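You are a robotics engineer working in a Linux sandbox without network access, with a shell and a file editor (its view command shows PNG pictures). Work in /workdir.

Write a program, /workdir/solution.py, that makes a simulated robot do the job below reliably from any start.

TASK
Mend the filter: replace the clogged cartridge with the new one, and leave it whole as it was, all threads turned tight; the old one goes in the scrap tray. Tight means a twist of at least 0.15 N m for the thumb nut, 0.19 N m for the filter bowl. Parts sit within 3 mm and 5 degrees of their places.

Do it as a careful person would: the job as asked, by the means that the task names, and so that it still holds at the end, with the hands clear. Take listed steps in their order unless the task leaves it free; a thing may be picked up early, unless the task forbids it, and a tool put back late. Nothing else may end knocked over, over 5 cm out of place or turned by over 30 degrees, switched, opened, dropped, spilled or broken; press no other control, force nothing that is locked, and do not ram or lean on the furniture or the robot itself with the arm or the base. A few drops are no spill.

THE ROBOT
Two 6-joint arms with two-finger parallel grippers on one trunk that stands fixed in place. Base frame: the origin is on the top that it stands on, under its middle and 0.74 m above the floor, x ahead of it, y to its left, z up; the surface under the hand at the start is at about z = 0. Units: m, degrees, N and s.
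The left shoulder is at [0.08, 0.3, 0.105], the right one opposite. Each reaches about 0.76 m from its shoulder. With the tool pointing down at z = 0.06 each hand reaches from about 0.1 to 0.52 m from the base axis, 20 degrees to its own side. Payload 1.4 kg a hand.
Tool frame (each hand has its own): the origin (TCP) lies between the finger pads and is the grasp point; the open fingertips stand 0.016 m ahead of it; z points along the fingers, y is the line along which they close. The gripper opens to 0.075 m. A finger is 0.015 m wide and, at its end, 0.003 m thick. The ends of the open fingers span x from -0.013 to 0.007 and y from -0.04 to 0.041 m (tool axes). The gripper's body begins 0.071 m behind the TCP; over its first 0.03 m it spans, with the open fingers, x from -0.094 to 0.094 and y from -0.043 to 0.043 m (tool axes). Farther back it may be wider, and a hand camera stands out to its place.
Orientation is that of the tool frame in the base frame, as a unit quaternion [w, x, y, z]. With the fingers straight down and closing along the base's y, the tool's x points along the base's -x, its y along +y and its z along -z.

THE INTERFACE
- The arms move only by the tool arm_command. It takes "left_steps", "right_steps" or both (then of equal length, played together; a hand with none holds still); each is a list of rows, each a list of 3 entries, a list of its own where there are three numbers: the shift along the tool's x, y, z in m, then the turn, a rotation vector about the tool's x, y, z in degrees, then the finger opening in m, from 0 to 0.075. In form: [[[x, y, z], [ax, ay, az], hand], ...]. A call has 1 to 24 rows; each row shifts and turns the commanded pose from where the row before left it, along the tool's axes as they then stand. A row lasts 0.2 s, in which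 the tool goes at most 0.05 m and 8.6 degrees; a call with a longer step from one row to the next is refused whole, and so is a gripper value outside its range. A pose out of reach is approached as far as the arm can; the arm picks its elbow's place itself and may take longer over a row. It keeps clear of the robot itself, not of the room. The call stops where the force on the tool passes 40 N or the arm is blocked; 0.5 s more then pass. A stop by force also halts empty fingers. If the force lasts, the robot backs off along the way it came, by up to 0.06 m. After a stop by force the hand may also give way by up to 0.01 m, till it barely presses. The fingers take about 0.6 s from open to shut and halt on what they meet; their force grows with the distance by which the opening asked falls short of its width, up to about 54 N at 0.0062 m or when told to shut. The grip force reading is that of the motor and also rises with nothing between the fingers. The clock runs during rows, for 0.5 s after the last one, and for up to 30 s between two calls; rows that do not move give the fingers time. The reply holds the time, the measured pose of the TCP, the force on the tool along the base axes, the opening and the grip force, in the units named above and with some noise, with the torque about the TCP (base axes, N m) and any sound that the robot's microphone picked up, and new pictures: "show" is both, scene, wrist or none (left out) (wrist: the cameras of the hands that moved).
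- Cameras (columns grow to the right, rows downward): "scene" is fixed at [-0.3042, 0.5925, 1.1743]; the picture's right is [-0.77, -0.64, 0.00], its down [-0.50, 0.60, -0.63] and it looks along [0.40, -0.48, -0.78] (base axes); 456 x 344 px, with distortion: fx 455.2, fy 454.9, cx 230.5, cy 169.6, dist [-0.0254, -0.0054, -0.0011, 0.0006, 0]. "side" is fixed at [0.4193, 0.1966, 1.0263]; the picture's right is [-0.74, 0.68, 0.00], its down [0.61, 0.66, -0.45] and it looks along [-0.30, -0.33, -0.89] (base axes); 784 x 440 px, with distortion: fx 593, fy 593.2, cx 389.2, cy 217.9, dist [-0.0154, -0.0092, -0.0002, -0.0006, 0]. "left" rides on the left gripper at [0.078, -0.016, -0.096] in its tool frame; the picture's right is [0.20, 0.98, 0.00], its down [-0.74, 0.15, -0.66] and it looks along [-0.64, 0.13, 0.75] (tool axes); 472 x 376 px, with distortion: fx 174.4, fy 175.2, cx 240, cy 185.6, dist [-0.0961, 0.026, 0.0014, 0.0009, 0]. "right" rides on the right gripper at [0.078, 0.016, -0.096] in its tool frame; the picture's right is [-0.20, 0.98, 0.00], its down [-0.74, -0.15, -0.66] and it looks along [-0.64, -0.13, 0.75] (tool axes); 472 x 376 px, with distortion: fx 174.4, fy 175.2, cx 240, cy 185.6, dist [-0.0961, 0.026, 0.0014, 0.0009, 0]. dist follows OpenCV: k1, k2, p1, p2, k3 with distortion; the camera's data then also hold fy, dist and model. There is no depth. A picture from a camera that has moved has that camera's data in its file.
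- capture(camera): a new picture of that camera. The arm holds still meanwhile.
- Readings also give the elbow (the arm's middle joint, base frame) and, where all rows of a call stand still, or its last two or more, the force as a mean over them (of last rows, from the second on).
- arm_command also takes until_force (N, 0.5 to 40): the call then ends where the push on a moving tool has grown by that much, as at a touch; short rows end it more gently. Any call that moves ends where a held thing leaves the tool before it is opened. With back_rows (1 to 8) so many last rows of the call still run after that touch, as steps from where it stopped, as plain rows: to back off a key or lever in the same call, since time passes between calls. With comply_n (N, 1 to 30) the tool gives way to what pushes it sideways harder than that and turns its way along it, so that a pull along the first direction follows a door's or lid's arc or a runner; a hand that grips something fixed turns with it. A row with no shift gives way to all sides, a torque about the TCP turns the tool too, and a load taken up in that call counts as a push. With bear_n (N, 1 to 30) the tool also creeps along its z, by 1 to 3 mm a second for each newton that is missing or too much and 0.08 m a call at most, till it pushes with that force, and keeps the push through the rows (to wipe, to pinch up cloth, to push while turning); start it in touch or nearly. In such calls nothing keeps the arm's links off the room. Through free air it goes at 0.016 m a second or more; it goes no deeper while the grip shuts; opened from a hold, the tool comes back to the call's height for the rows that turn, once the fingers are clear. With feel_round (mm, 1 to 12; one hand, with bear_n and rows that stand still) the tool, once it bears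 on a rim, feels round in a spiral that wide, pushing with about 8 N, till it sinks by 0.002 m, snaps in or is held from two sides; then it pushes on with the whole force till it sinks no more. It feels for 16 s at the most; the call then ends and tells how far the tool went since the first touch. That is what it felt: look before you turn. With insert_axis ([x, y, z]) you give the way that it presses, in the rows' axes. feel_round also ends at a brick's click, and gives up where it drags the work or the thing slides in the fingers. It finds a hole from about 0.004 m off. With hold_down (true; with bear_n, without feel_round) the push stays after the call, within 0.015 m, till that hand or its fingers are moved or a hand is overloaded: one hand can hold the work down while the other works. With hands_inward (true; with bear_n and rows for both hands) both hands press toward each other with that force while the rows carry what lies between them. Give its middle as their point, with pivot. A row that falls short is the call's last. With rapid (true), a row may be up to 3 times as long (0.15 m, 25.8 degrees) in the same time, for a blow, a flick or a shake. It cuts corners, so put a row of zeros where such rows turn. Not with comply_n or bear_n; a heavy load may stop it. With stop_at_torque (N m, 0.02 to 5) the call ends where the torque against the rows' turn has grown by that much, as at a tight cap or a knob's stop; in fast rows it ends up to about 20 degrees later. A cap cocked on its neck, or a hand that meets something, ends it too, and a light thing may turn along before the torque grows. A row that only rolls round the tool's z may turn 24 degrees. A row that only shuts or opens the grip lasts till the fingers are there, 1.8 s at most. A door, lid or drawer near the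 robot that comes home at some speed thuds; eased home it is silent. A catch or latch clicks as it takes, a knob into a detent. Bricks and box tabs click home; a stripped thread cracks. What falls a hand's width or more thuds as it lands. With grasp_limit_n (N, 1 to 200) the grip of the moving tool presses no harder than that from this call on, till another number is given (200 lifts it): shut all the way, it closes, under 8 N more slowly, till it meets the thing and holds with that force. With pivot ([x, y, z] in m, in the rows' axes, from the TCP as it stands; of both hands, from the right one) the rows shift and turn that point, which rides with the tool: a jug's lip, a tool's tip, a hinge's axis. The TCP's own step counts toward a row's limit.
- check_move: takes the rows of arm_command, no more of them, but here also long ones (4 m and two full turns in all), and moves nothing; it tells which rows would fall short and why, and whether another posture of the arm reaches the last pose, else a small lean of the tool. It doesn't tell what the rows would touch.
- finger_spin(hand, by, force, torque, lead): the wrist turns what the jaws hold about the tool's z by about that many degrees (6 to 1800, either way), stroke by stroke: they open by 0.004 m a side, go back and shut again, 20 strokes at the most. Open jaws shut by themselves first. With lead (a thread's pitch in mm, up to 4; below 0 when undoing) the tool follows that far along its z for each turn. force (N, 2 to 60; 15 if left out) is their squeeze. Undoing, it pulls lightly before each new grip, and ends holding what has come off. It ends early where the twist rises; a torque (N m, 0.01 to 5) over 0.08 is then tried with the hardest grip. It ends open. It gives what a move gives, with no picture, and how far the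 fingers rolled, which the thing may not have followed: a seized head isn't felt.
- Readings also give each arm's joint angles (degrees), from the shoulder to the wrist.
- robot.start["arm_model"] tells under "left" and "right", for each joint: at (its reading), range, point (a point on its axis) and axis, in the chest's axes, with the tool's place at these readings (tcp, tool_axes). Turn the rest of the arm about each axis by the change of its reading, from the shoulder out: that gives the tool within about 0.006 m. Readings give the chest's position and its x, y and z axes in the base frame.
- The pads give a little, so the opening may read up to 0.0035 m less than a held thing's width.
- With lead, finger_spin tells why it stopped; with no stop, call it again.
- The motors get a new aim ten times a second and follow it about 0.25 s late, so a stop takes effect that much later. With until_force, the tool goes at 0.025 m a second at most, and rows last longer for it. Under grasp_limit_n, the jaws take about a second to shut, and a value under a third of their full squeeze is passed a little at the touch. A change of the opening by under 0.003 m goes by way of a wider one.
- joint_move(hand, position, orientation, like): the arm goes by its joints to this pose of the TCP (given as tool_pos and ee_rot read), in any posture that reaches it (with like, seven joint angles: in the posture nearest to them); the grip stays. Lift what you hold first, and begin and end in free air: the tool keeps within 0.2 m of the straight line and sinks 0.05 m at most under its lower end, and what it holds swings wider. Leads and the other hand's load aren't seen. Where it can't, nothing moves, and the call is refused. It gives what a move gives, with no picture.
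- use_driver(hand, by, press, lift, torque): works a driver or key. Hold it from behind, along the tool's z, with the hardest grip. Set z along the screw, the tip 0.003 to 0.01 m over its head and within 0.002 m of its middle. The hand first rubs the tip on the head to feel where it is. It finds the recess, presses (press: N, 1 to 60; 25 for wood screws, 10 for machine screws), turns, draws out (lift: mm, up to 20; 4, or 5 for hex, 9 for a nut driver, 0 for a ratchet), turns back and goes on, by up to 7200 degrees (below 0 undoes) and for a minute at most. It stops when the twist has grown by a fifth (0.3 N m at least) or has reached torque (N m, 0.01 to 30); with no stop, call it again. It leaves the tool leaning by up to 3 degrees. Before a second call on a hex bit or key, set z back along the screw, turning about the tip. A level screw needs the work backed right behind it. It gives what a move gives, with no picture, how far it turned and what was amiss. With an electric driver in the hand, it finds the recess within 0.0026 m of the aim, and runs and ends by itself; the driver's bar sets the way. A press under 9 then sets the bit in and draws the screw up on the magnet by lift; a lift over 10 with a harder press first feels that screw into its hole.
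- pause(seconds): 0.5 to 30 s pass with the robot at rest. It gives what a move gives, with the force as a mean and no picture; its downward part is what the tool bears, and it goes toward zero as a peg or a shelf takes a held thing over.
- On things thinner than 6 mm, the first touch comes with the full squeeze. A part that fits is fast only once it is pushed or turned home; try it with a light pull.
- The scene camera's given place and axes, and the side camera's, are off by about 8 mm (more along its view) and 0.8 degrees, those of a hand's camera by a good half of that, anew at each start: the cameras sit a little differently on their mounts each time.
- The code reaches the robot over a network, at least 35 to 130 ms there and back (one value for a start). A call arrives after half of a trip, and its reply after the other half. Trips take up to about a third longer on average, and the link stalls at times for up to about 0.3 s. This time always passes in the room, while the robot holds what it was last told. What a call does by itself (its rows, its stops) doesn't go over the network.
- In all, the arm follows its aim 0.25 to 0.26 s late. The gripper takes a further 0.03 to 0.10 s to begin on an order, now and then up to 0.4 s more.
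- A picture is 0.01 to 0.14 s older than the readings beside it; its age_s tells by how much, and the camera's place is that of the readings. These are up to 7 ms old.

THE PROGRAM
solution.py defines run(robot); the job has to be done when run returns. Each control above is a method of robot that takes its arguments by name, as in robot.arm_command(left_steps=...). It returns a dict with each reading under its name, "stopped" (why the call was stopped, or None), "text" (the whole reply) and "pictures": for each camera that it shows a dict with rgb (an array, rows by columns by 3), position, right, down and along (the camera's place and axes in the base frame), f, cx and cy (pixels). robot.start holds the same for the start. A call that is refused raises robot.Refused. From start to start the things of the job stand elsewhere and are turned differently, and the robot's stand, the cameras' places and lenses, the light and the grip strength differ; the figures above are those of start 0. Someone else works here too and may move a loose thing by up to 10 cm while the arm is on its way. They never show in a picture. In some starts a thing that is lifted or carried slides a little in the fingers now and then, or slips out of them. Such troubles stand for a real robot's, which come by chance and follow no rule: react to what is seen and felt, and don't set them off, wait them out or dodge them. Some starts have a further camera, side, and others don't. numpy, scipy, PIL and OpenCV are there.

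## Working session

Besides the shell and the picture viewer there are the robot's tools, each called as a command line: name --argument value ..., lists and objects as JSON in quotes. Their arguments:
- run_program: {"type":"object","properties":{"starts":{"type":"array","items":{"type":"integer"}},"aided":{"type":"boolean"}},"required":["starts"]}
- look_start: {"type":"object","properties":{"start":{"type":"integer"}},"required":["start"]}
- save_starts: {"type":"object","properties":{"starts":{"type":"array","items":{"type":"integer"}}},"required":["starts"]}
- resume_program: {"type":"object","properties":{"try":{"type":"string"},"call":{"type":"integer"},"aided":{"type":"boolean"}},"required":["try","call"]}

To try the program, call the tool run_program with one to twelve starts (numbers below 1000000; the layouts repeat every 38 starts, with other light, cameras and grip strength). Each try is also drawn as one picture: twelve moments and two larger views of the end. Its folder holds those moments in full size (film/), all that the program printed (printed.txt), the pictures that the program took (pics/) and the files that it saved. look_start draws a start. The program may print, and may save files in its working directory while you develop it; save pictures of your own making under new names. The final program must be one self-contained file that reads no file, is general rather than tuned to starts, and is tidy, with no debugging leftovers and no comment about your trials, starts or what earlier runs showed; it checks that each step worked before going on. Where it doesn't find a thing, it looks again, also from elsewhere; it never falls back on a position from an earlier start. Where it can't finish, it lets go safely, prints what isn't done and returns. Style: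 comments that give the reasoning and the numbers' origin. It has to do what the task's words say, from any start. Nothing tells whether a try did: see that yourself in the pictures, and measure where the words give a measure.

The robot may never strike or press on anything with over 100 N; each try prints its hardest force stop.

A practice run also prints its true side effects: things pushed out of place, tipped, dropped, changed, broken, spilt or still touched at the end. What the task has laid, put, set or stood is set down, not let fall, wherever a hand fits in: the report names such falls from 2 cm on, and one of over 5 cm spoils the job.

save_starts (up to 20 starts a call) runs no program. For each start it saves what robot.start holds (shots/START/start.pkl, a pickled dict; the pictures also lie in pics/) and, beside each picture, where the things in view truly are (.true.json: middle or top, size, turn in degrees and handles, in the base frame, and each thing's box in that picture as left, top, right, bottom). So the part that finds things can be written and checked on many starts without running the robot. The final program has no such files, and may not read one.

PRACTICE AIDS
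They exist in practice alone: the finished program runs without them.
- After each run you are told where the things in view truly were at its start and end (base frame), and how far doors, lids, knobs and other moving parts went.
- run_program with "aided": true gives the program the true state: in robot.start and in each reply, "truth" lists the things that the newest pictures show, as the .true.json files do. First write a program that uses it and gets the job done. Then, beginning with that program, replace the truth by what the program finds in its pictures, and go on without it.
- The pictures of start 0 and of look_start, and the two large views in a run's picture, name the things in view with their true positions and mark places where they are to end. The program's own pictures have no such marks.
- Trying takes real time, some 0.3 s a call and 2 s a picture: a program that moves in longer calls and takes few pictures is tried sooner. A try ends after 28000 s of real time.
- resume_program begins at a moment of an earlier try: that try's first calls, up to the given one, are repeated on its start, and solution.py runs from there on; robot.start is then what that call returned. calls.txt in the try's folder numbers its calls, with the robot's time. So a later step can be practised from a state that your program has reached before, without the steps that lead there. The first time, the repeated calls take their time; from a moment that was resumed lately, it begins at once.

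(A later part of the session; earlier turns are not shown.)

```bash
cd /workdir && cat src/b_vision.py
```

```text
Fit = namedtuple("Fit", "x information quality count")


class View:
    def __init__(self, picture, mat=None):
        self.lens = picture
        axes = np.array([picture["right"], picture["down"], picture["along"]]).T
        self.pose = pose(Rotation.from_matrix(axes).as_matrix(), picture["position"])
        rgb = picture["rgb"].astype(np.float32)
        red, green, blue = rgb.transpose(2, 0, 1)
        self.channel = {"blue": -red, "warm": red - blue, "red": red - green, "dark": -rgb.mean(2)}
        self.hidden = np.zeros(red.shape, np.uint8)
        logs = np.log(cv2.GaussianBlur(rgb, (0, 0), 1) + 6)
        self.mat = self.mat_colour(logs) if mat is None else mat
        logs = logs - self.mat
        warmth, redness = logs[..., 0] - logs[..., 2], logs[..., 0] - logs[..., 1]
        light = logs.mean(2)
        self.colour = {"mat": (abs(warmth) < 0.1) & (light > -0.9), "blue": warmth < -0.12, "red": redness > 0.5,
                       "grey": (warmth > 0.1) & (redness < 0.4) & (light < -0.15)}

    def mat_colour(self, logs):
        samples, seen = self.sample(logs, box(np.arange(0.1, 0.4, 0.01), np.arange(-0.5, 0.5, 0.01), [0]))
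        samples = samples[seen]
        warmth = samples[:, 0] - samples[:, 2]
        return np.median(samples[abs(warmth - np.percentile(warmth, 20)) < 0.08], 0)

    def pixels(self, points):
        lens = self.lens
        depth = np.maximum(points[..., 2], 1e-4)
        x, y = points[..., 0] / depth, points[..., 1] / depth
        k1, k2, p1, p2, k3 = lens["dist"]
        r2 = np.minimum(x * x + y * y, 9)
        k = 1 + r2 * (k1 + r2 * (k2 + r2 * k3))
        return np.stack([lens["f"] * (x * k + 2 * p1 * x * y + p2 * (r2 + 2 * x * x)) + lens["cx"],
                         lens["fy"] * (y * k + p1 * (r2 + 2 * y * y) + 2 * p2 * x * y) + lens["cy"]], -1)

    @staticmethod
    def lookup(image, uv, hidden):
        size = np.array(hidden.shape[::-1])
        column, row = np.moveaxis(np.clip(uv + 0.5, 0, size - 1).astype(int), -1, 0)
        return image[row, column], ((uv > 3) & (uv < size - 4)).all(-1) & (hidden[row, column] == 0)

    def sample(self, image, points):
        local = apply(inv(self.pose), points)
        values, seen = self.lookup(image, self.pixels(local), self.hidden)
        return values, seen & (local[..., 2] > 0.4 * norm(local, axis=-1))

    def shows(self, colour, points):
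        values, seen = self.sample(self.colour[colour], points)
        return values & seen

    def outline(self, corners, step=2.0):
        corners = corners[corners[:, 2] > 0.01]
        if len(corners) < 3:
            return np.zeros((0, 3)), np.zeros((0, 3))
        hull = corners[cv2.convexHull(np.float32(corners[:, :2] / corners[:, 2:]), returnPoints=False)[:, 0]]
        sides = np.roll(hull, -1, 0) - hull
        lengths = np.minimum(norm(self.pixels(hull + sides) - self.pixels(hull), axis=1), 500) + 1e-9
        ends = np.r_[0, np.cumsum(lengths)]
        along = np.arange(step / 2, ends[-1], step)
        side = np.searchsorted(ends, along) - 1
        return hull[side] + sides[side] * ((along - ends[side]) / lengths[side])[:, None], sides[side]

    def normals(self, points, directions):
        uv = self.pixels(points)
        normals = (self.pixels(points + directions * 0.01) - uv)[:, ::-1] * [1, -1]
        return uv, normals / (norm(normals, axis=1, keepdims=True) + 1e-12)

    def paint(self, mask, outline):
        if len(outline) > 2:
            polygon = np.int32(np.clip(self.pixels(outline), -2000, 2000) * 16)
            cv2.fillPoly(mask, [polygon], 1, shift=4)
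            cv2.polylines(mask, [polygon], True, 1, 4, shift=4)

    def hide(self, T, solids):
        for solid in solids:
            self.paint(self.hidden, self.outline(apply(T, solid), 4.0)[0])

    def edges(self, channel, uv, normals, reach):
        steps = np.arange(-reach - 1.5, reach + 1.51, 0.5)
        across = normals[:, ::-1] * [1, -1]
        grid = (uv[:, None, None] + steps[:, None, None] * normals[:, None, None]
                + np.array([-1, 0, 1])[:, None] * across[:, None, None])
        grid = np.float32(grid).reshape(len(uv), -1, 2)
        profile = cv2.remap(self.channel[channel], grid[..., 0], grid[..., 1], cv2.INTER_CUBIC,
                            borderMode=cv2.BORDER_REPLICATE).reshape(len(uv), -1, 3).mean(2)
        fall = (profile[:, :-4] + 1.5 * profile[:, 1:-3] - 1.5 * profile[:, 3:-1] - profile[:, 4:]) / 2.5
        before, here, after, steps = fall[:, :-2], fall[:, 1:-1], fall[:, 2:], steps[3:-3]
        peaks = here * (here >= before) * (here >= after)
        best = np.arange(len(uv)), np.argmax(peaks * np.exp(-0.5 * (steps / reach) ** 2), 1)
        curve = np.minimum(before[best] - 2 * here[best] + after[best], -1e-6)
        offsets = steps[best[1]] + np.clip(0.25 * (before[best] - after[best]) / curve, -0.25, 0.25)
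        return uv + normals * offsets[:, None], peaks[best]

    def tracer(self, model):
        def trace(T, reach):
            hidden, found = self.hidden.copy(), []
            for solid, channel in model:
                points, directions = self.outline(apply(T, solid))
                if channel and len(points):
                    uv, normals = self.normals(points, directions)
                    seen = self.lookup(hidden, uv, hidden)[1]
                    if seen.any():
                        found.append((apply(inv(T), points[seen]), normals[seen],
                                      *self.edges(channel, uv[seen], normals[seen], reach)))
                self.paint(hidden, points)
            return [np.concatenate(column) for column in zip(*found)]
        return trace

    def finger_tracer(self, opening):
        points, directions = [], []
        for sign in (-1, 1):
            corner = (FINGER + [0, opening / 2, 0]) * [1, sign, 1]
            for a, b, first, last, count in ((0, 1, 0.22, 0.82, 24), (2, 3, 0.2, 0.7, 8), (3, 4, 0.1, 0.88, 28)):
                points += [corner[a] + t * (corner[b] - corner[a]) for t in np.linspace(first, last, count)]
                directions += [(corner[b] - corner[a]) * sign] * count
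        points, directions = np.array(points), np.array(directions)

        def trace(T, reach):
            uv, normals = self.normals(apply(T, points), directions @ T[:3, :3].T)
            return points, normals, *self.edges("dark", uv, normals, reach)
        return trace

    def fit(self, trace, place, prior, reaches, start=None):
        stiffness = inv(prior)
        x = np.zeros(len(prior)) if start is None else start
        for reach in reaches:
            found = trace(place(x), reach)
            if not found or len(found[0]) < 10:
                return Fit(x, 0 * prior, 0.0, 0)
            points, normals, uv, strength = found
            sure = np.clip((strength - 3) / 10, 0, 1)

            def misses(x):
                return ((self.pixels(apply(place(x), points)) - uv) * normals).sum(1)

            for tolerance in (0.5 * reach, 0.25 * reach, 0.25 * reach):
                miss = misses(x)
                slope = np.array([misses(x + 1e-5 * unit) - miss for unit in np.eye(len(x))]).T / 1e-5
                weight = sure / (1 + (miss / tolerance) ** 2)
                information = slope.T @ (slope * weight[:, None])
                x = x - np.linalg.solve(information + stiffness, slope.T @ (weight * miss) + stiffness @ x)
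        return Fit(x, information, np.mean((abs(misses(x)) < 0.8) * sure), len(points))

    def fit_part(self, part, T, prior, reaches=(5, 3, 2, 2)):
        def place(x):
            return pose(rotation(x[3:]) @ T[:3, :3], T[:3, 3] + x[:3])

        to_camera = inv(self.pose)
        fit = self.fit(self.tracer(part.model), lambda x: to_camera @ place(x), prior, reaches)
        return place(fit.x), fit

    def spot_plate(self):
        cell = 0.004
        xs, ys = np.arange(0, 0.64, cell), np.arange(-0.56, 0.56, cell)
        blue = np.float32(self.shows("blue", box(xs, ys, [0.007]))).reshape(len(xs), len(ys))
        around = np.arange(-30, 31) * cell
        guesses = []
        for yaw in range(0, 180, 10):
            x, y, _ = abs(box(around, around, [0]) @ about_z(yaw)).T
            beyond = np.maximum(x - PLATE[0], y - PLATE[1])
            kernel = (beyond < 0) * ((x > 0.038) | (y > 0.034)) - 1.0 * (beyond > 0.004) * (beyond < 0.02)
            score = cv2.filter2D(blue, -1, np.float32(kernel / (kernel > 0).sum()).reshape(len(around), -1))
            i, j = np.unravel_index(score.argmax(), score.shape)
            guesses.append((score[i, j], xs[i], ys[j], np.radians(yaw)))
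        return max(guesses)

    def spot_part(self, part, middle, span):
        steps = np.arange(-span, span, max(0.003, span / 100))
        places = box(steps, steps, [0]) + [*middle[:2], 0]
        places = places[self.shows(part.colour, places + [0, 0, part.band / 2]) | (part.band < part.height)]
        away = (places - self.pose[:3, 3]) * [1, 1, 0]
        away /= norm(away, axis=1, keepdims=True) + 1e-9
        axes = np.stack([away, np.cross([0, 0, 1], away), 0 * away + [0, 0, 1]], 1)

        def share(offsets, unseen):
            values, seen = self.sample(self.colour[part.colour], places[:, None] + offsets @ axes)
            return np.where(seen, values, unseen).mean(1)

        if part.band < part.height:
            inside = ring(0.93 * part.radius, part.band / 2, 16)
        else:
            inside = cylinder(0.7 * part.radius, 0.1 * part.band, 0.9 * part.band, 8)
        rim = ring(part.radius + 0.009, 0, 12)
        outside = np.r_[rim[3:10], np.r_[rim[9:], rim[:4]] + [0, 0, part.band]]
        score = share(inside, 0.4) - share(outside, 0.3)
        guesses = []
        while len(guesses) < 4 and len(score) and score.max() > 0.45:
            guesses.append(places[score.argmax()])
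            score[norm(places - guesses[-1], axis=1) < 2 * part.radius] = 0
        return guesses


class Table:
    CELL = 0.005
    XS, YS = np.arange(-0.25, 0.8, CELL), np.arange(-0.85, 0.85, CELL)

    def __init__(self):
        self.cells = box(self.XS, self.YS, [0]).reshape(len(self.XS), len(self.YS), 3)
        self.bare = np.zeros(self.cells.shape[:2], bool)
        self.low = self.bare.copy()

    def note(self, view):
        mat, red = view.shows("mat", self.cells), view.shows("red", self.cells)
        self.bare = (self.bare | mat) & ~red
        self.low |= mat | red | view.shows("blue", self.cells)

    def within(self, place, radius):
        return norm(self.cells[..., :2] - place[:2], axis=-1) < radius

    def depth(self, mask):
        return cv2.distanceTransform(np.pad(np.uint8(mask), 1), cv2.DIST_L2, 5)[1:-1, 1:-1] * self.CELL

    def tray_in(self, view):
        floor = view.shows("red", self.cells) & view.shows("red", self.cells + [0, 0, TRAY_RIM])
        depth = self.depth(cv2.morphologyEx(np.uint8(floor), cv2.MORPH_CLOSE, np.ones((3, 3))))
        middle = self.cells[depth > depth.max() - 0.003]
        return depth.max(), middle[norm(middle - middle.mean(0), axis=1).argmin()] + [0, 0, TRAY_FLOOR]

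    def gauge(self, pillars):
        known = np.any([self.within(place, radius + 0.015) for place, radius, _ in pillars], 0)
        low, bare = (self.depth(mask | known) - self.depth(~(mask | known)) for mask in (self.low, self.bare))

        def room(points):
            index = np.int32((points[:, :2] - self.cells[0, 0, :2]) / self.CELL + 0.5)
            i, j = np.clip(index, 0, np.array(low.shape) - 1).T
            z = points[:, 2]
            gaps = [low[i, j] + z / 6, np.maximum(bare[i, j], z - TRAY_RIM)]
            gaps += [np.maximum(norm(points[:, :2] - place[:2], axis=1) - radius, z - top)
                     for place, radius, top in pillars]
            return np.min(gaps)
        return room
```

```bash
cd /workdir && awk '$1+0>161 || /LOOK|truth|SIGHT|Error|Refused/' runs/015_start0/trace.txt | awk 'BEGIN{p=0} /^16[1-9]\./{p=1} p' | cut -c1-230 | head -150
```

```text
161.3 r remove>unscrew>roll n10 p [-1.7  0.9 99.3] sp99 lag [-1.3  0.5  1.1] [ 0.  -1.   0.5] q4 73 F [2.9 5.3 3. ] tz -0.06 op 25.8 31.0  
162.6 r remove>unscrew>comes_off n3 p [ -3.1  -0.1 100. ] sp99 lag [ -2.6  -0.4 -10.3] [-0.5 -1.   0.5] q4 73 F [ -1.9  -3.8 -14.8] tz -0.01 op 25.8 31.0  
163.4 r remove>unscrew>comes_off n1 p [-2.   1.2 99.4] sp99 lag [-1.6  0.8  1.2] [ 0.  -1.   0.5] q4 73 F [2.3 2.5 2.2] tz -0.07 op 25.8 31.1  
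164.6 r remove>unscrew>open n2 p [-1.2  0.4 99.7] sp99 lag [-1.   0.2  1.5] [ 0.  -0.3  0.5] q4 73 F [2.3 0.9 1.9] tz -0.01 op 43.7 0.1  
167.0 r remove>unscrew>roll n9 p [-1.3 -0.4 97.7] sp-100 lag [-1.3 -0.4  0.6] [ 0.1 -0.2 -0.4] q4 72 F [-1.6 -1.3 -0.1] tz 0.05 op 43.7 0.0  
167.8 r remove>unscrew>regrip>go n1 p [-1.  -0.9 97.7] sp-100 lag [-1.  -0.9  0.1] [ 0.1 -0.2 -0.3] q4 72 F [ 1.3  0.9 -0.2] tz 0.02 op 43.7 0.1  
169.5 r remove>unscrew>regrip>shut n2 p [ 0.2 -0.2 98.8] sp-100 lag [ 0.2 -0.3  1.2] [-0.3  0.1  0.2] q4 72 F [1.3 0.9 0.3] tz 0.02 op 25.8 31.7  
172.1 r remove>unscrew>roll n10 p [ -2.5   1.4 100.8] sp99 lag [-2.1  1.1  2.1] [ 0.  -1.   0.2] q4 73 F [4.2 5.1 2.6] tz 0.00 op 25.8 31.9  
173.3 r remove>unscrew>comes_off n3 p [ -3.1   0.1 101. ] sp99 lag [-2.6 -0.2 -9.8] [-0.4 -0.9  0.3] q4 74 F [ -0.9  -3.6 -12.6] tz -0.02 op 25.8 31.7  
174.1 r remove>unscrew>comes_off n1 p [ -2.3   1.3 100.5] sp99 lag [-2.   0.9  1.8] [ 0.3 -0.8  0.4] q4 73 F [3.3 4.  2.7] tz -0.05 op 25.8 31.9  
175.3 r remove>unscrew>open n2 p [ -1.9   0.8 100.7] sp99 lag [-1.7  0.5  2. ] [ 0.2 -0.4  0.3] q4 73 F [1.4 0.6 0.9] tz 0.01 op 44.1 0.0  
177.8 r remove>unscrew>roll n9 p [ 0.  -0.7 99.8] sp-100 lag [ 0.1 -0.8  2.2] [0.2 0.2 0.1] q4 72 F [-3.6 -1.2 -1.5] tz 0.08 op 44.1 0.0  
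178.6 r remove>unscrew>regrip>go n1 p [ 0.1 -0.5 99.9] sp-100 lag [ 0.1 -0.5  1.7] [-0.1  0.  -0. ] q4 72 F [ 1.5  1.2 -0.4] tz 0.01 op 44.1 0.1  
179.4 r remove>unscrew>regrip>settle n1 p [ 0.   0.2 99.2] sp-100 lag [-0.   0.2  1. ] [-0.1  0.  -0. ] q4 72 F [0.7 0.6 0.9] tz -0.02 op 44.1 0.0  
181.2 r remove>unscrew>regrip>shut n2 p [ 0.3  0.3 98.8] sp-100 lag [0.2 0.3 0.6] [-0.3  0.   0.3] q4 72 F [1.  0.1 0.2] tz 0.04 op 25.5 31.6  
183.9 r remove>unscrew>roll n10 p [ -1.7   0.7 100.4] sp99 lag [-1.4  0.5  1.1] [ 0.  -0.6  0.7] q4 73 F [-1.5 -1.9 -0.2] tz -0.07 op 25.5 30.5  
185.1 r remove>unscrew>comes_off n3 p [ -2.8  -0.2 100.7] sp99 lag [ -2.5  -0.3 -10.6] [-0.2 -0.5  0.6] q4 73 F [-1.5 -2.5 -8.4] tz -0.01 op 25.5 31.1  
185.9 r remove>unscrew>comes_off n1 p [ -1.8   0.6 100.5] sp99 lag [-1.5  0.4  1.2] [ 0.2 -0.6  0.6] q4 73 F [0.8 2.6 2.7] tz -0.02 op 25.5 30.6  
187.2 r remove>unscrew>open n2 p [ -1.9   0.8 100.4] sp99 lag [-1.6  0.6  1.1] [ 0.2 -0.6  0.3] q4 73 F [-0.1  0.1  1.2] tz -0.01 op 44.5 0.0  
189.6 r remove>unscrew>roll n9 p [-1.   0.6 97.3] sp-100 lag [-1.1  0.7 -0.9] [-0.2 -0.2 -0.4] q4 72 F [4.9 3.3 2.3] tz 0.06 op 44.5 0.0  
190.4 r remove>unscrew>regrip>go n1 p [-1.2  0.3 97.5] sp-100 lag [-1.2  0.4 -1.3] [-0.  -0.1 -0.3] q4 72 F [ 1.7  1.3 -0.1] tz 0.03 op 44.5 0.1  
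191.2 r remove>unscrew>regrip>settle n1 p [-0.4 -0.2 99.6] sp-100 lag [-0.4 -0.2  0.8] [0.1 0.1 0.1] q4 72 F [-1.2 -1.7 -0.9] tz 0.00 op 44.5 0.0  
192.8 r remove>unscrew>regrip>shut n2 p [ 0.2  0.3 99.8] sp-100 lag [0.2 0.3 1. ] [-0.1  0.2  0.3] q4 72 F [ 0.1 -0.1 -0.7] tz 0.02 op 25.8 30.9  
195.5 r remove>unscrew>roll n10 p [ -2.2   1.4 101.6] sp99 lag [-1.9  1.2  1.8] [ 0.  -0.7  0.3] q4 73 F [3.5 5.1 4.2] tz -0.10 op 25.8 31.0  
196.7 r remove>unscrew>comes_off n3 p [ -3.1  -0.  102.1] sp99 lag [-2.7 -0.2 -9.8] [-0.4 -0.8  0.5] q4 74 F [-1.2 -2.3 -8.7] tz 0.01 op 25.8 30.8  
197.5 r remove>unscrew>comes_off n1 p [ -1.8   1.  101.4] sp99 lag [-1.5  0.8  1.6] [ 0.  -0.7  0.6] q4 73 F [1.6 1.9 2.4] tz -0.01 op 25.8 30.9  
198.8 r remove>unscrew>open n2 p [ -2.2   0.1 100.6] sp99 lag [-1.8 -0.1  0.8] [-0.  -0.8  0.4] q4 73 F [ 0.3  0.9 -0.4] tz -0.04 op 43.7 0.0  
201.2 r remove>unscrew>roll n9 p [  0.2  -0.6 100.1] sp-100 lag [ 0.1 -0.5  1.3] [-0.2 -0.2 -0.3] q4 72 F [4.2 3.6 2.9] tz 0.09 op 43.7 0.1  
202.0 r remove>unscrew>regrip>go n1 p [ -0.2  -0.4 100. ] sp-100 lag [-0.2 -0.3  0.7] [ 0.  -0.  -0.3] q4 72 F [1.  0.8 0.3] tz 0.02 op 43.7 0.1  
203.6 r remove>unscrew>regrip>shut n2 p [  0.2  -0.2 100.1] sp-100 lag [ 0.2 -0.3  0.8] [-0.   0.3  0.1] q4 72 F [-2.3  0.8 -0.3] tz -0.06 op 25.8 31.8  
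206.3 r remove>unscrew>roll n10 p [ -1.7   0.7 101.7] sp99 lag [-1.3  0.4  1.3] [-0.  -0.8  0.9] q4 73 F [2.7 4.4 2.8] tz -0.12 op 25.8 31.9  
207.5 r remove>unscrew>comes_off n3 p [ -1.9  -0.8 102.3] sp99 lag [ -1.4  -0.8 -10.3] [-1.1 -0.7  0.6] q4 75 F [ -3.5  -4.4 -11.4] tz -0.07 op 25.8 31.8  
208.3 r remove>unscrew>comes_off n1 p [ -2.    1.  101.6] sp99 lag [-1.6  0.8  1.2] [-0.1 -0.8  0.3] q4 74 F [1.9 3.3 3.6] tz -0.03 op 25.8 32.0  
209.6 r remove>unscrew>open n2 p [ -1.6   0.5 101.5] sp99 lag [-1.3  0.3  1.1] [-0.1 -0.7  0.5] q4 74 F [0.7 1.2 1.3] tz 0.02 op 44.1 0.1  
212.0 r remove>unscrew>roll n9 p [ -0.6  -0.1 101.2] sp-100 lag [-0.5 -0.1  1.9] [0.1 0.1 0.1] q4 73 F [-3.6 -1.2 -1.5] tz 0.07 op 44.1 0.0  
213.0 r remove>unscrew>regrip>go n1 p [ -0.4  -0.2 101.2] sp-100 lag [-0.3 -0.2  1.3] [0.2 0.2 0.1] q4 73 F [-1.   0.7  0.8] tz 0.03 op 44.1 0.2  
214.8 r remove>unscrew>regrip>shut n2 p [  0.    0.2 100.8] sp-100 lag [-0.   0.2  0.9] [-0.3  0.1  0.3] q4 72 F [-1.2 -0.3  0.3] tz -0.01 op 25.5 31.1  
217.5 r remove>unscrew>roll n10 p [ -2.2   1.3 102.4] sp99 lag [-2.   1.2  1.5] [ 0.1 -0.4  0.5] q4 73 F [3.2 3.6 2.4] tz -0.09 op 25.5 31.2  
218.9 r remove>unscrew>comes_off n3 p [ -2.1  -0.8 102.9] sp99 lag [ -1.6  -0.8 -10.2] [-1.  -0.6  0.6] q4 75 F [-0.8 -2.8 -4.6] tz -0.08 op 25.5 31.0  
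219.7 r remove>unscrew>comes_off n1 p [ -1.9   0.9 102.2] sp99 lag [-1.6  0.8  1.3] [-0.3 -0.5  0.3] q4 74 F [ 0.7 -0.5  0.8] tz 0.06 op 25.5 31.0  
220.9 r remove>unscrew>open n2 p [ -0.9  -0.5 102.2] sp100 lag [-0.6 -0.6  1.3] [-0.3 -0.2  0.3] q4 74 F [0.8 1.1 1.1] tz 0.01 op 44.5 0.0  
223.5 r remove>unscrew>roll n9 p [ -0.2   0.  101.6] sp-100 lag [-0.1 -0.   1.7] [0.1 0.2 0.1] q4 73 F [-3.6 -2.2 -2.7] tz 0.02 op 44.5 0.1  
224.3 r remove>unscrew>regrip>go n1 p [ -0.1   0.1 101.7] sp-100 lag [-0.1  0.1  1.3] [0.  0.1 0. ] q4 73 F [-0.9  0.6  0.6] tz -0.02 op 44.5 0.0  
225.9 r remove>unscrew>regrip>shut n2 p [ -0.1   0.5 102.1] sp-100 lag [-0.1  0.5  1.7] [-0.1  0.2  0.1] q4 73 F [2.  1.2 1.1] tz 0.00 op 25.8 32.0  
228.7 r remove>unscrew>roll n10 p [ -1.5   0.6 103.6] sp99 lag [-1.1  0.4  2. ] [-0.2 -0.7  0.8] q4 74 F [3.3 5.4 3.4] tz -0.08 op 25.8 31.1  
229.9 r remove>unscrew>comes_off n3 p [ -2.6  -0.1 103.9] sp99 lag [-2.1 -0.2 -9.7] [-0.9 -0.8  0.5] q4 75 F [-1.6 -3.3 -8.4] tz 0.03 op 25.8 31.4  
230.7 r remove>unscrew>comes_off n1 p [ -1.2   0.4 103.6] sp99 lag [-0.8  0.1  2.1] [ 0.  -0.7  0.6] q4 74 F [3.2 6.7 2.8] tz -0.06 op 25.8 30.8  
232.0 r remove>unscrew>open n2 p [ -2.1   0.8 103. ] sp99 lag [-1.7  0.6  1.5] [ 0.  -0.7  0.5] q4 74 F [0.7 0.4 0.3] tz -0.00 op 43.7 0.1  
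234.5 r remove>unscrew>roll n9 p [ -0.7  -0.5 102.1] sp-100 lag [-0.6 -0.5  1.7] [0.2 0.2 0. ] q4 73 F [4.7 3.8 2.9] tz 0.05 op 43.7 0.0  
235.3 r remove>unscrew>regrip>go n1 p [ -0.9  -0.5 101.9] sp-100 lag [-0.8 -0.5  0.9] [ 0.1  0.1 -0.2] q4 73 F [1.1 1.  0.6] tz 0.03 op 43.7 0.1  
237.1 r remove>unscrew>regrip>shut n2 p [ -0.2   0.4 102. ] sp-100 lag [-0.2  0.4  1. ] [-0.1  0.   0.2] q4 73 F [-0.6 -0.6 -0.2] tz 0.02 op 25.8 32.2  
239.8 r remove>unscrew>roll n10 p [ -1.4   0.5 103.9] sp99 lag [-1.   0.3  1.7] [-0.4 -0.7  0.6] q4 74 F [3.4 4.9 2.4] tz -0.10 op 25.8 32.9  
241.0 r remove>unscrew>comes_off n3 p [ -2.4  -0.1 104.2] sp99 lag [ -1.8  -0.1 -10.1] [-1.2 -0.7  0.5] q4 75 F [-1.2 -3.3 -5.1] tz 0.00 op 25.8 31.9  
241.8 r remove>unscrew>comes_off n1 p [ -1.3   0.7 103.6] sp99 lag [-0.9  0.6  1.4] [-0.6 -0.6  0.5] q4 74 F [1.9 3.5 3.8] tz -0.01 op 25.8 32.2  
243.0 r remove>unscrew>open n2 p [ -0.9  -0.1 103.2] sp100 lag [-0.6 -0.2  1. ] [-0.4 -0.4  0.3] q4 74 F [0.8 0.9 1. ] tz -0.05 op 44.1 0.0  
245.5 r remove>unscrew>roll n9 p [  0.    0.2 102.6] sp-100 lag [0.1 0.3 1.6] [ 0.2 -0.1 -0.2] q4 73 F [-0.1 -0.9  0. ] tz 0.06 op 44.1 0.1  
246.3 r remove>unscrew>regrip>go n1 p [ -0.1   0.9 103. ] sp-100 lag [-0.1  1.   1.5] [-0.1 -0.1 -0.2] q4 73 F [3.1 1.4 0.4] tz 0.01 op 44.1 0.0  
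247.1 r remove>unscrew>regrip>settle n1 p [ -0.6  -0.9 101.2] sp-100 lag [-0.6 -0.8 -0.3] [ 0.2 -0.1 -0. ] q4 73 F [1.4 1.7 1.5] tz 0.02 op 44.1 0.0  
248.7 r remove>unscrew>regrip>shut n2 p [  0.3  -0.4 101.6] sp-100 lag [ 0.3 -0.5  0.1] [-0.2  0.2  0.4] q4 72 F [0.8 0.  0.8] tz -0.00 op 25.5 31.2  
251.4 r remove>unscrew>roll n10 p [ -2.9   2.  103.6] sp99 lag [-2.5  1.7  1. ] [ 0.3 -1.   0.5] q4 74 F [4.3 6.2 4.1] tz -0.10 op 25.5 31.6  
252.6 r remove>unscrew>comes_off n3 p [ -2.6   1.  113.3] sp99 lag [-2.1  0.6 -1.3] [ 0.3 -0.9  0.4] q4 76 F [-1.1 -1.  -1.3] tz -0.01 op 25.5 31.8  
253.8 r remove>unscrew>draw_off>go n3 p [ -1.1  -0.4 132.6] sp100 lag [-0.9 -0.6 -0.7] [ 0.3 -0.6  0.3] q4 80 F [-1.5 -3.4 -2.4] tz -0.04 op 25.5 31.5  
255.9 r remove>park>travel>go n7 p [-65.2 -59.3 139.8] sp50 lag [-0.5  1.1 -0.2] [ 0.2 -0.6 -0. ] q4 82 F [0.9 1.2 0.7] tz 0.08 op 25.5 31.6  
257.5 r remove>park>travel>go n5 p [ -13.8 -167.6  139.2] sp45 lag [-1.2 -0.9 -0.8] [ 0.1 -0.3 -0.2] q4 82 F [1.6 1.7 1.1] tz 0.07 op 25.5 31.2  
259.4 r remove>park>travel>go n6 p [  73.9 -155.   140.6] sp90 lag [-0.9 -2.3  0.5] [ 0.  -0.3  0.7] q4 82 F [ 2.2  1.5 -0.4] tz -0.07 op 25.5 31.2  
260.2 r remove>park>look>snap n1 p [  73.4 -154.3  140.4] sp90 lag [-1.4 -1.6  0.3] [ 0.  -0.3  0.7] q4 82 F [-0.5 -0.4 -1.1] tz -0.05 op 25.5 31.2  
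   LOOK 10 fixed fix:0.92/124 feel:1.00/33 feel:1.00/32 feel:0.91/33 feel:0.42/33 feel:0.17/48 p [  74.2 -156.5  138.1] held [ 2.5 -0.2 21.8 -0.7]
      truth cartridge [ -35. -217.    0.] y94 t0.0 nut [  74. -157.  139.] y-95 t2.0 bowl [-148.  -21.    0.] y-13 t0.0 old [ 0.  0. 52.] y-90 t0.0
262.8 r remove>park>set_down>go n9 p [  74.3 -153.8   16.7] sp90 lag [-0.7 -1.   1.7] [0.3 0.1 0.2] q4 54 F [1.1 0.7 1.7] tz 0.02 op 25.5 31.2  
263.6 r remove>park>set_down>look>snap n1 p [  74.2 -153.9   16.8] sp90 lag [-0.8 -1.1  1.8] [0.3 0.1 0.2] q4 54 F [-0.7  0.1  0.2] tz -0.01 op 25.5 31.5  
   LOOK 11 fixed fix:0.97/74 feel:0.99/33 feel:0.99/32 feel:0.99/32 feel:0.10/40 feel:0.22/47 p [  74.9 -154.6   16.1] held [ 2.4 -0.3 21.9 -0.8]
      truth cartridge [ -35. -217.    0.] y94 t0.0 nut [  75. -154.   17.] y-94 t1.0 bowl [-148.  -21.    0.] y-13 t0.0 old [ 0.  0. 52.] y-90 t0.0
264.8 r remove>park>set_down>go n2 p [  75.  -154.3    7.4] sp90 lag [-0.2 -1.2  1.4] [0.4 0.1 0.1] q4 52 F [ 0.1 -0.5  2.5] tz -0.01 op 25.5 30.8  
265.7 r remove>park>set_down>settle n1 p [  75.  -153.4    6.3] sp90 lag [-0.2 -0.3  0.3] [ 0.5  0.  -0. ] q4 52 F [ 0.  -1.   0.9] tz 0.07 op 25.5 31.4  
267.1 r remove>park>set_down>press>go n4 p [  74.9 -153.3   -1.6] sp90 lag [-0.2 -0.2  5.4] [0.4 0.1 0.1] q4 50 F [ 0.8 -0.6  4.9] tz 0.02 op 25.5 31.1  
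267.9 r remove>park>set_down>ease n1 p [  74.9 -154.3   -1.1] sp90 lag [-0.2 -1.2  1.5] [0.4 0.1 0.2] q4 50 F [0.9 0.2 0.4] tz -0.04 op 25.5 31.1  
269.1 r remove>park>set_down>open n2 p [  74.2 -153.8   -3.4] sp90 lag [-0.8 -0.6 -0.9] [-0.2  0.1  0.1] q4 50 F [-2.   0.3  0.6] tz 0.00 op 56.2 0.1  
270.4 r remove>park>set_down>go n3 p [  74.7 -154.6   20.9] sp90 lag [-0.3 -1.4 -4.2] [-0.6  0.2  0.2] q4 56 F [ 1.1  0.4 -3.2] tz -0.05 op 56.2 0.1  
271.7 r scrap>approach>open n2 p [  75.7 -153.1   26.4] sp90 lag [ 0.6 -0.  -2.7] [-0.1  0.1  0.1] q4 56 F [ 0.3  0.6 -0.2] tz -0.02 op 74.9 0.1  
274.0 r scrap>approach>travel>rise>go n8 p [  74.4 -154.1  136.6] sp89 lag [-1.1 -0.4 -3.4] [-0.2  0.1  0.1] q4 81 F [-3.1  0.8 -2.7] tz -0.04 op 74.9 0.1  
276.1 r scrap>approach>travel>go n6 p [ -12.3 -165.6  136.7] sp45 lag [ 0.1  1.7 -3.3] [-0.5  0.  -0.2] q4 76 F [ 4.8 -0.1  4.3] tz 0.07 op 74.9 0.0  
277.7 r scrap>approach>travel>go n5 p [-65.2 -61.1 140. ] sp-0 lag [-0.6 -0.3 -0. ] [-0.4  0.2  0.2] q4 74 F [ 1.4  0.1 -0.2] tz 0.06 op 74.9 0.1  
279.1 r scrap>approach>travel>go n4 p [ -2.7   0.1 139. ] sp-1 lag [-2.6  0.1 -1. ] [-0.4  0.3  0.2] q4 72 F [-5.6 -4.  -3.2] tz -0.04 op 74.9 0.1  
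280.0 r scrap>approach>look>snap n1 p [ -3.1   0.5 138.8] sp-0 lag [-3.   0.5 -1.2] [-0.4  0.3  0. ] q4 72 F [-1.2 -1.4 -1.2] tz -0.00 op 74.9 0.0  
   LOOK 12 fixed fix:0.91/340 p [ -1.7  -0.4 139.2]  
      truth cartridge [ -35. -217.    0.] y94 t0.0 nut [  75. -154.    0.] y-94 t0.0 bowl [-148.  -21.    0.] y-13 t0.0 old [ 0.  0. 52.] y-90 t0.0
280.9 r scrap>approach>look>snap n1 p [ -1.7  -0.4 139.2] sp-0 lag [-3.   0.5 -1.2] [-0.4  0.3  0. ] q4 72 F [-0.9 -1.2 -0.3] tz 0.01 op 74.9 0.0  
   LOOK 13 fixed fix:0.92/340 p [ -1.5  -0.6 139.3]  
      truth cartridge [ -35. -217.    0.] y94 t0.0 nut [  75. -154.    0.] y-94 t0.0 bowl [-148.  -21.    0.] y-13 t0.0 old [ 0.  0. 52.] y-90 t0.0
282.1 r scrap>approach>hover>go n2 p [-1.4  2.  92.3] sp-1 lag [-1.1  1.7  0.3] [-0.6 -0.   0.3] q4 67 F [1.8 0.8 1.6] tz 0.03 op 74.9 0.0  
282.9 r scrap>approach>hover>settle n1 p [-0.1  0.6 91.9] sp-0 lag [ 0.1  0.4 -0.1] [-0.4 -0.   0.3] q4 67 F [-0.2  0.4  1.2] tz -0.01 op 74.9 0.1  
283.7 r scrap>approach>hover>look>snap n1 p [-0.3  0.7 91.9] sp-0 lag [-0.1  0.5 -0.1] [-0.4 -0.   0.3] q4 67 F [-0.3  1.5  0.7] tz -0.04 op 74.9 0.1  
   LOOK 14 fixed fix:0.90/363 p [-0.4  1.  92. ]  
      truth cartridge [ -35. -217.    0.] y94 t0.0 nut [  75. -154.    0.] y-94 t0.0 bowl [-148.  -21.    0.] y-13 t0.0 old [ 0.  0. 52.] y-90 t0.0
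285.3 r scrap>open n2 p [ 0.2  0.4 92. ] sp0 lag [ 0.4 -0.  -0.1] [-0.1 -0.   0. ] q4 67 F [0.9 0.6 0.4] tz -0.03 op 58.1 0.1  
286.7 r scrap>regrip>go n4 p [ 0.7 -0.5 53.2] sp0 lag [ 0.7 -0.7  1.1] [-0.2 -0.1 -0.1] q4 58 F [-0.1  1.3  0.8] tz -0.06 op 58.1 0.0  
289.9 r scrap>regrip>shut n2 p [ 0.6 -0.9 51.7] sp0 lag [ 0.6 -1.1 -0.4] [-0.2 -0.1 -0.1] q4 57 F [0.4 1.  1.1] tz 0.03 op 28.5 15.0  
291.2 r scrap>draw_off>go n3 p [ 1.  -0.6 68.5] sp0 lag [ 1.1 -0.7 -3.2] [-0.2  0.1  0. ] q4 61 F [-0.4 -0.7 -2. ] tz 0.01 op 28.5 14.8  
292.4 r scrap>draw_off>go n3 p [ 0.7 -0.8 87.5] sp0 lag [ 0.9 -0.8 -4.2] [-0.3  0.2  0. ] q4 66 F [-1.6  0.2 -3.8] tz -0.02 op 28.5 15.5  
293.6 r scrap>draw_off>go n3 p [  0.   -0.  108.3] sp0 lag [ 0.2 -0.2 -3.4] [-0.4  0.  -0.1] q4 70 F [3.8 2.5 1.8] tz 0.03 op 28.5 15.3  
294.9 r scrap>draw_off>go n3 p [  0.4  -1.1 130.7] sp0 lag [ 0.3 -1.5 -0.9] [-0.3 -0.4  0.1] q4 75 F [-2.4 -1.8 -2. ] tz -0.01 op 28.5 15.7  
296.3 r scrap>travel>go n4 p [-62.2 -61.  138.2] sp0 lag [ 1.4  0.1 -1.8] [-0.2 -0.5 -0. ] q4 78 F [2.  4.  2.7] tz -0.02 op 28.5 15.0  
297.9 r scrap>travel>go n5 p [-150.    -7.6  138.8] sp1 lag [ 2.8 -1.2 -1.2] [ 0.1 -0.4  0.2] q4 78 F [1.5 3.1 3.4] tz -0.07 op 28.5 15.1  
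300.0 r scrap>travel>go n7 p [-100.9  154.9  138.1] sp1 lag [ 3.5 -1.7 -2. ] [ 0.1 -0.1  0.1] q4 83 F [-3.3 -9.3 -6.9] tz -0.07 op 28.5 14.7  
300.8 r scrap>look>snap n1 p [-101.7  155.3  138.1] sp0 lag [ 2.7 -1.3 -1.9] [ 0.2 -0.2  0.1] q4 83 F [-0.5 -1.8 -1.8] tz -0.03 op 28.5 15.2  
   LOOK 15 fixed fix:0.86/308 feel:0.78/51 feel:0.92/51 feel:0.40/55 feel:0.30/60 feel:0.21/63 p [-99.6 158.2 137.6] held [ 4.2 -0.8 41.2 -8.9]
      truth cartridge [ -35. -217.    0.] y94 t0.0 nut [  75. -154.    0.] y-94 t0.0 bowl [-148.  -21.    0.] y-13 t0.0 old [-99. 155. 139.] y-61 t0.0
301.8 r scrap>travel>go n1 p [-115.5  151.4  135.2] sp0 lag [ 3.9  0.  -4.8] [0.3 0.2 0.2] q4 84 F [2.7 9.4 4.8] tz -0.05 op 28.5 15.5  
304.4 r scrap>set_down>go n9 p [-118.1  150.9   20.2] sp0 lag [ 1.4 -0.9  1.2] [ 0.1 -0.5  0.1] q4 56 F [1.5 1.5 1.6] tz 0.05 op 28.5 15.5  
305.2 r scrap>set_down>look>snap n1 p [-118.   150.8   20.3] sp0 lag [ 1.5 -1.   1.3] [ 0.  -0.4  0.2] q4 56 F [-0.2  0.2  0.1] tz 0.01 op 28.5 14.9  
   LOOK 16 fixed fix:0.68/402 fix:0.68/403 fix:0.67/406 fix:0.68/401 fix:0.68/406 fix:0.67/407 feel:0.99/53 feel:0.97/52 feel:0.52/52 feel:0.36/56 feel:0.33/63 p [-118.4  147.7   23. ] held [  7.   -0.3  39.2 -10.5]
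      truth cartridge [ -35. -217.    0.] y94 t0.0 nut [  75. -154.    0.] y-94 t0.0 bowl [-148.  -21.    0.] y-13 t0.0 old [-116.  148.   23.] y-59 t1.0
306.9 r scrap>set_down>go n2 p [-118.6  150.6    9.3] sp0 lag [ 0.8 -0.7 -0.7] [ 0.1  0.  -0.2] q4 51 F [1.9 3.3 1.2] tz 0.07 op 28.5 15.2  
308.3 r scrap>set_down>press>go n4 p [-117.5  149.8    4.2] sp0 lag [ 2.  -1.9  7.2] [ 0.  -0.4 -0. ] q4 50 F [0.9 4.7 6.6] tz -0.04 op 28.5 15.2  
309.1 r scrap>set_down>ease n1 p [-117.5  149.8    4.5] sp0 lag [ 2.  -1.9  1.3] [ 0.  -0.4 -0. ] q4 50 F [-1.  -4.3 -0.9] tz 0.02 op 28.5 15.7  
310.4 r scrap>set_down>open n2 p [-117.8  150.3    3.5] sp0 lag [ 1.7 -1.4  0.3] [ 0.  -0.5 -0.1] q4 49 F [0.3 0.6 0.3] tz -0.03 op 58.5 0.0  
311.6 r scrap>set_down>go n3 p [-118.5  149.7   34.4] sp0 lag [ 1.  -1.5 -4.7] [-0.1  0.2 -0.1] q4 57 F [-0.3 -1.  -1.3] tz 0.03 op 58.5 0.2  
313.3 r insert>pick>open n2 p [-118.2  149.9   58.5] sp0 lag [ 1.3 -1.4 -4.6] [-0.2  0.2  0. ] q4 57 F [ 0.1  0.2 -0.9] tz -0.01 op 74.5 0.1  
315.1 r insert>pick>travel>rise>go n6 p [-117.2  148.3  139.5] sp0 lag [ 1.4 -1.7 -0.6] [-0.2 -0.6  0.3] q4 75 F [-1.2 -2.1 -1.4] tz -0.05 op 74.5 0.0  
317.2 r insert>pick>travel>go n7 p [-158.4   -4.5  137.4] sp0 lag [ 0.6  0.6 -2.6] [-0.2 -0.3 -0.1] q4 73 F [1.5 2.5 3.4] tz 0.04 op 74.5 0.1  
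320.0 r insert>pick>travel>go n11 p [  -8.8 -220.3  137.3] sp30 lag [ 1.7 -0.5 -2.7] [ 0.2 -0.1 -0.3] q4 74 F [-2.   2.1 -1.9] tz -0.09 op 74.5 0.0  
321.5 r insert>pick>travel>go n4 p [ -28.1 -219.2  138.2] sp60 lag [ 2.8 -1.7 -1.8] [ 0.5 -0.1  0.5] q4 79 F [ 2.6 -0.4  2.3] tz -0.05 op 74.5 0.1  
322.3 r insert>pick>look>snap n1 p [ -28.1 -219.2  138.2] sp60 lag [ 2.8 -1.7 -1.8] [ 0.4 -0.1  0.5] q4 79 F [ 0.4 -0.4 -0.2] tz 0.00 op 74.5 0.0  
   LOOK 17 fixed fix:0.97/119 p [ -27.4 -220.   138. ]  
      truth cartridge [ -35. -217.    0.] y94 t0.0 nut [  75. -154.    0.] y-94 t0.0 bowl [-148.  -21.    0.] y-13 t0.0 old [-117.  150.    4.] y-59 t0.0
   SIGHT new cartridge [ -34.2 -218.8    0. ] ['0.85', '0.07']
323.9 r insert>pick>go n4 p [ -32.7 -219.8   30.4] sp61 lag [ 1.1 -1.  -1.6] [ 0.5 -0.3 -0.3] q4 61 F [ 2.4 -1.9  2. ] tz 0.02 op 74.5 0.1  
326.2 r insert>pick>open n2 p [ -33.3 -220.1   28.5] sp60 lag [ 0.9 -1.3 -3.6] [-0.1  0.1  0. ] q4 61 F [0.4 0.4 0.3] tz -0.01 op 59.7 0.2  
327.5 r insert>pick>look>snap n1 p [ -33.2 -219.9   28.4] sp60 lag [ 1.  -1.1 -3.7] [-0.1  0.1 -0.1] q4 61 F [ 0.4  0.  -0.9] tz 0.01 op 59.7 0.0  
   LOOK 18 fixed fix:0.98/69 p [ -33.2 -220.2   28.2]  
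      truth cartridge [ -35. -217.    0.] y94 t0.0 nut [  75. -154.    0.] y-94 t0.0 bowl [-148.  -21.    0.] y-13 t0.0 old [-117.  150.    4.] y-59 t0.0
   SIGHT new cartridge [ -34.6 -219.6   -0. ] ['0.75']
329.5 r insert>pick>go n3 p [ -33.  -220.6    0.8] sp60 lag [ 1.4 -0.8 -2.2] [ 0.3  0.1 -0.2] q4 53 F [-0.8 -1.8  3. ] tz 0.02 op 59.7 0.1  
330.8 r insert>pick>settle n1 p [ -34.8 -219.7    0.7] sp60 lag [-0.1 -0.2 -2.3] [-0.3  0.   0.1] q4 54 F [ 0.   0.4 -1.2] tz -0.00 op 59.7 0.1  
332.4 r insert>pick>settle n1 p [ -34.8 -219.6    4.4] sp60 lag [-0.3 -0.   1.4] [ 0.1 -0.2  0.3] q4 55 F [-2.6  2.  -2.3] tz -0.08 op 59.3 0.2  
333.7 r insert>pick>look>snap n1 p [ -34.8 -219.2    4.4] sp60 lag [-0.2  0.4  1.4] [-0.  -0.1 -0.1] q4 55 F [0.1 0.5 0.8] tz 0.01 op 59.3 0.0  
   LOOK 19 NOFIX fix:1.00/37 p [ -34.8 -219.2    4.4]  
      truth cartridge [ -35. -217.    0.] y94 t0.0 nut [  75. -154.    0.] y-94 t0.0 bowl [-148.  -21.    0.] y-13 t0.0 old [-117.  150.    4.] y-59 t0.0
   SIGHT new cartridge [ -34.5 -219.2   -0.1] ['0.69']
334.6 r insert>pick>go n1 p [ -34.6 -218.7    3.5] sp60 lag [-0.2  0.4  3.6] [ 0.1 -0.2  0.1] q4 54 F [ 1.7 -0.6  1. ] tz 0.03 op 59.3 0.0  
335.4 r insert>pick>settle n1 p [ -34.8 -219.3   -1.2] sp60 lag [-0.4 -0.2 -1.1] [ 0.1 -0.2  0.2] q4 53 F [-0.6 -0.1  1.2] tz -0.01 op 59.3 0.0  
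336.3 r insert>pick>settle n1 p [ -34.9 -218.9   -1.4] sp60 lag [-0.5  0.2 -1.3] [ 0.  -0.1  0.1] q4 53 F [-0.9 -1.4  0.6] tz 0.03 op 59.3 0.0  
337.1 r insert>pick>settle n1 p [ -35.  -219.5   -1.3] sp60 lag [-0.6 -0.4 -1.2] [ 0.  -0.1  0.2] q4 53 F [-0.7  1.3 -1.2] tz 0.00 op 59.3 0.2  
337.9 r insert>pick>settle n1 p [ -34.5 -219.     0.6] sp60 lag [0.  0.1 0.7] [ 0.  -0.1  0.2] q4 54 F [ 0.  -0.1 -0.6] tz 0.03 op 59.3 0.0  
340.9 r insert>pick>shut n2 p [ -34.  -219.2    0.8] sp60 lag [0.4 0.  0.9] [ 0.1 -0.  -0.1] q4 54 F [-1.2 -0.4  0.4] tz 0.01 op 28.9 13.7  
342.4 r insert>pick>go n4 p [ -33.9 -218.4   29.7] sp60 lag [ 0.8  0.7 -0.3] [-0.3  0.1  0.2] q4 61 F [-1.7 -0.9 -2.1] tz 0.03 op 28.9 13.7  
343.2 r insert>pick>look>snap n1 p [ -33.7 -218.5   29.6] sp60 lag [ 1.   0.6 -0.4] [-0.2  0.   0.1] q4 61 F [ 0.  -0.2 -0.9] tz -0.01 op 28.9 13.9  
   LOOK 20 fixed fix:0.94/91 feel:0.80/54 feel:0.78/54 feel:0.55/54 feel:0.18/60 feel:0.15/65 p [ -33.3 -218.4   29.2] held [ 7.  -0.1 40.5 -9.9]
      truth cartridge [ -34. -217.   30.] y95 t0.0 nut [  75. -154.    0.] y-94 t0.0 bowl [-148.  -21.    0.] y-13 t0.0 old [-117.  150.    4.] y-59 t0.0
345.5 r insert>travel>rise>go n8 p [ -32.  -219.5  141.4] sp60 lag [ 1.2 -1.3  1.4] [ 0.  -0.2  0.1] q4 86 F [-1.4 -0.3 -2.6] tz 0.00 op 28.9 14.0  
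```

```bash
cd /workdir && tail -40 runs/015_start4/trace.txt | cut -c1-260; ls runs/015_start4; tail -5 runs/015_start4/calls.txt | cut -c1-1500
```

```text
39.9 l remove>unscrew>regrip>settle n1 p [ 0.3 -0.5 43.2] sp-100 lag [ 0.3 -0.7  1. ] [0.2 0.  0.1] q4 68 F [0.3 0.6 0.3] tz -0.03 op 75.0 0.0  
41.7 l remove>unscrew>regrip>shut n2 p [-0.   0.4 42.7] sp-100 lag [-0.2  0.3  0.6] [-0.   0.1  0.2] q4 68 F [ 0.8 -1.3  0.6] tz -0.05 op 51.6 32.6  
44.3 l remove>unscrew>roll n10 p [-0.5  0.7 42.3] sp100 lag [-0.1  0.7 -1. ] [-0.3 -0.1  0.6] q4 68 F [-2.3  2.  -2.6] tz -0.14 op 51.6 32.4  
45.5 l remove>unscrew>comes_off n3 p [-1.9  1.4 43. ] sp100 lag [ -1.3   1.  -12.4] [-0.7 -0.2  0.8] q4 69 F [ -4.6   4.6 -10.3] tz -0.03 op 51.6 32.0  
46.2 l remove>unscrew>comes_off n1 p [-1.  -0.1 42.5] sp100 lag [-0.6 -0.3 -0.8] [-0.4 -0.2  0.8] q4 68 F [ 1.5 -0.9  0.6] tz -0.06 op 51.6 32.1  
47.4 l remove>unscrew>open n2 p [-1.  -0.4 42.5] sp100 lag [-0.6 -0.6 -0.7] [-0.4 -0.1  0.3] q4 68 F [ 0.8 -1.9  0.2] tz -0.04 op 69.6 0.0  
47.4 l remove>unscrew>roll n9 p [-1.  -0.4 42.5] sp100 lag [5.1 0.8 2.3] [  0.   -0.6 160.3] q4 68 F [ 0.8 -1.9  0.2] tz -0.04 op 69.6 0.0  
Traceback (most recent call last):
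  File "/workdir/rec.py", line 41, in wrap
    try: (main or sol.Job.work)(job)
         ~~~~~~~~~~~~~~~~~~~~~~^^^^^
  File "/workdir/sol.py", line 1034, in work
    self.remove(self.bowl)
    ~~~~~~~~~~~^^^^^^^^^^^
  File "/workdir/sol.py", line 937, in remove
    self.unscrew(part)
    ~~~~~~~~~~~~^^^^^^
  File "/workdir/sol.py", line 925, in unscrew
    hand.roll(self.belief.axis(z), stroke, -2 * stroke, 23, lean)
    ~~~~~~~~~^^^^^^^^^^^^^^^^^^^^^^^^^^^^^^^^^^^^^^^^^^^^^^^^^^^^
  File "/workdir/sol.py", line 559, in roll
    return self.follow(aims, **options)
           ~~~~~~~~~~~^^^^^^^^^^^^^^^^^
  File "/workdir/sol.py", line 520, in follow
    return self.send(rows, **options)
           ~~~~~~~~~^^^^^^^^^^^^^^^^^
  File "/workdir/rec.py", line 12, in send
    try: return send0(h,rows,**o)
                ~~~~~^^^^^^^^^^^^
  File "/workdir/sol.py", line 506, in send
    self.take(self.robot.arm_command(**{self.side + "_steps": rows[first:first + 24]}, **options))
              ~~~~~~~~~~~~~~~~~~~~~~^^^^^^^^^^^^^^^^^^^^^^^^^^^^^^^^^^^^^^^^^^^^^^^^^^^^^^^^^^^^^
Refused: row 1 steps farther than a row can; nothing moved

state [270.3  -1.4] [89.9  0.3 -0.1 -0.   5.  -0.2 -1.6] [ 0.1 -0.  -0.   1.1  0.3  1.6]
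calls.txt
film
film.png
look000.png
look001.png
look002.png
look003.png
look004.png
looks.pkl
pics
printed.txt
solution.py
trace.txt
33 41.7 s arm_command
34 44.3 s arm_command
35 45.5 s arm_command
36 46.2 s arm_command
37 47.4 s arm_command
```

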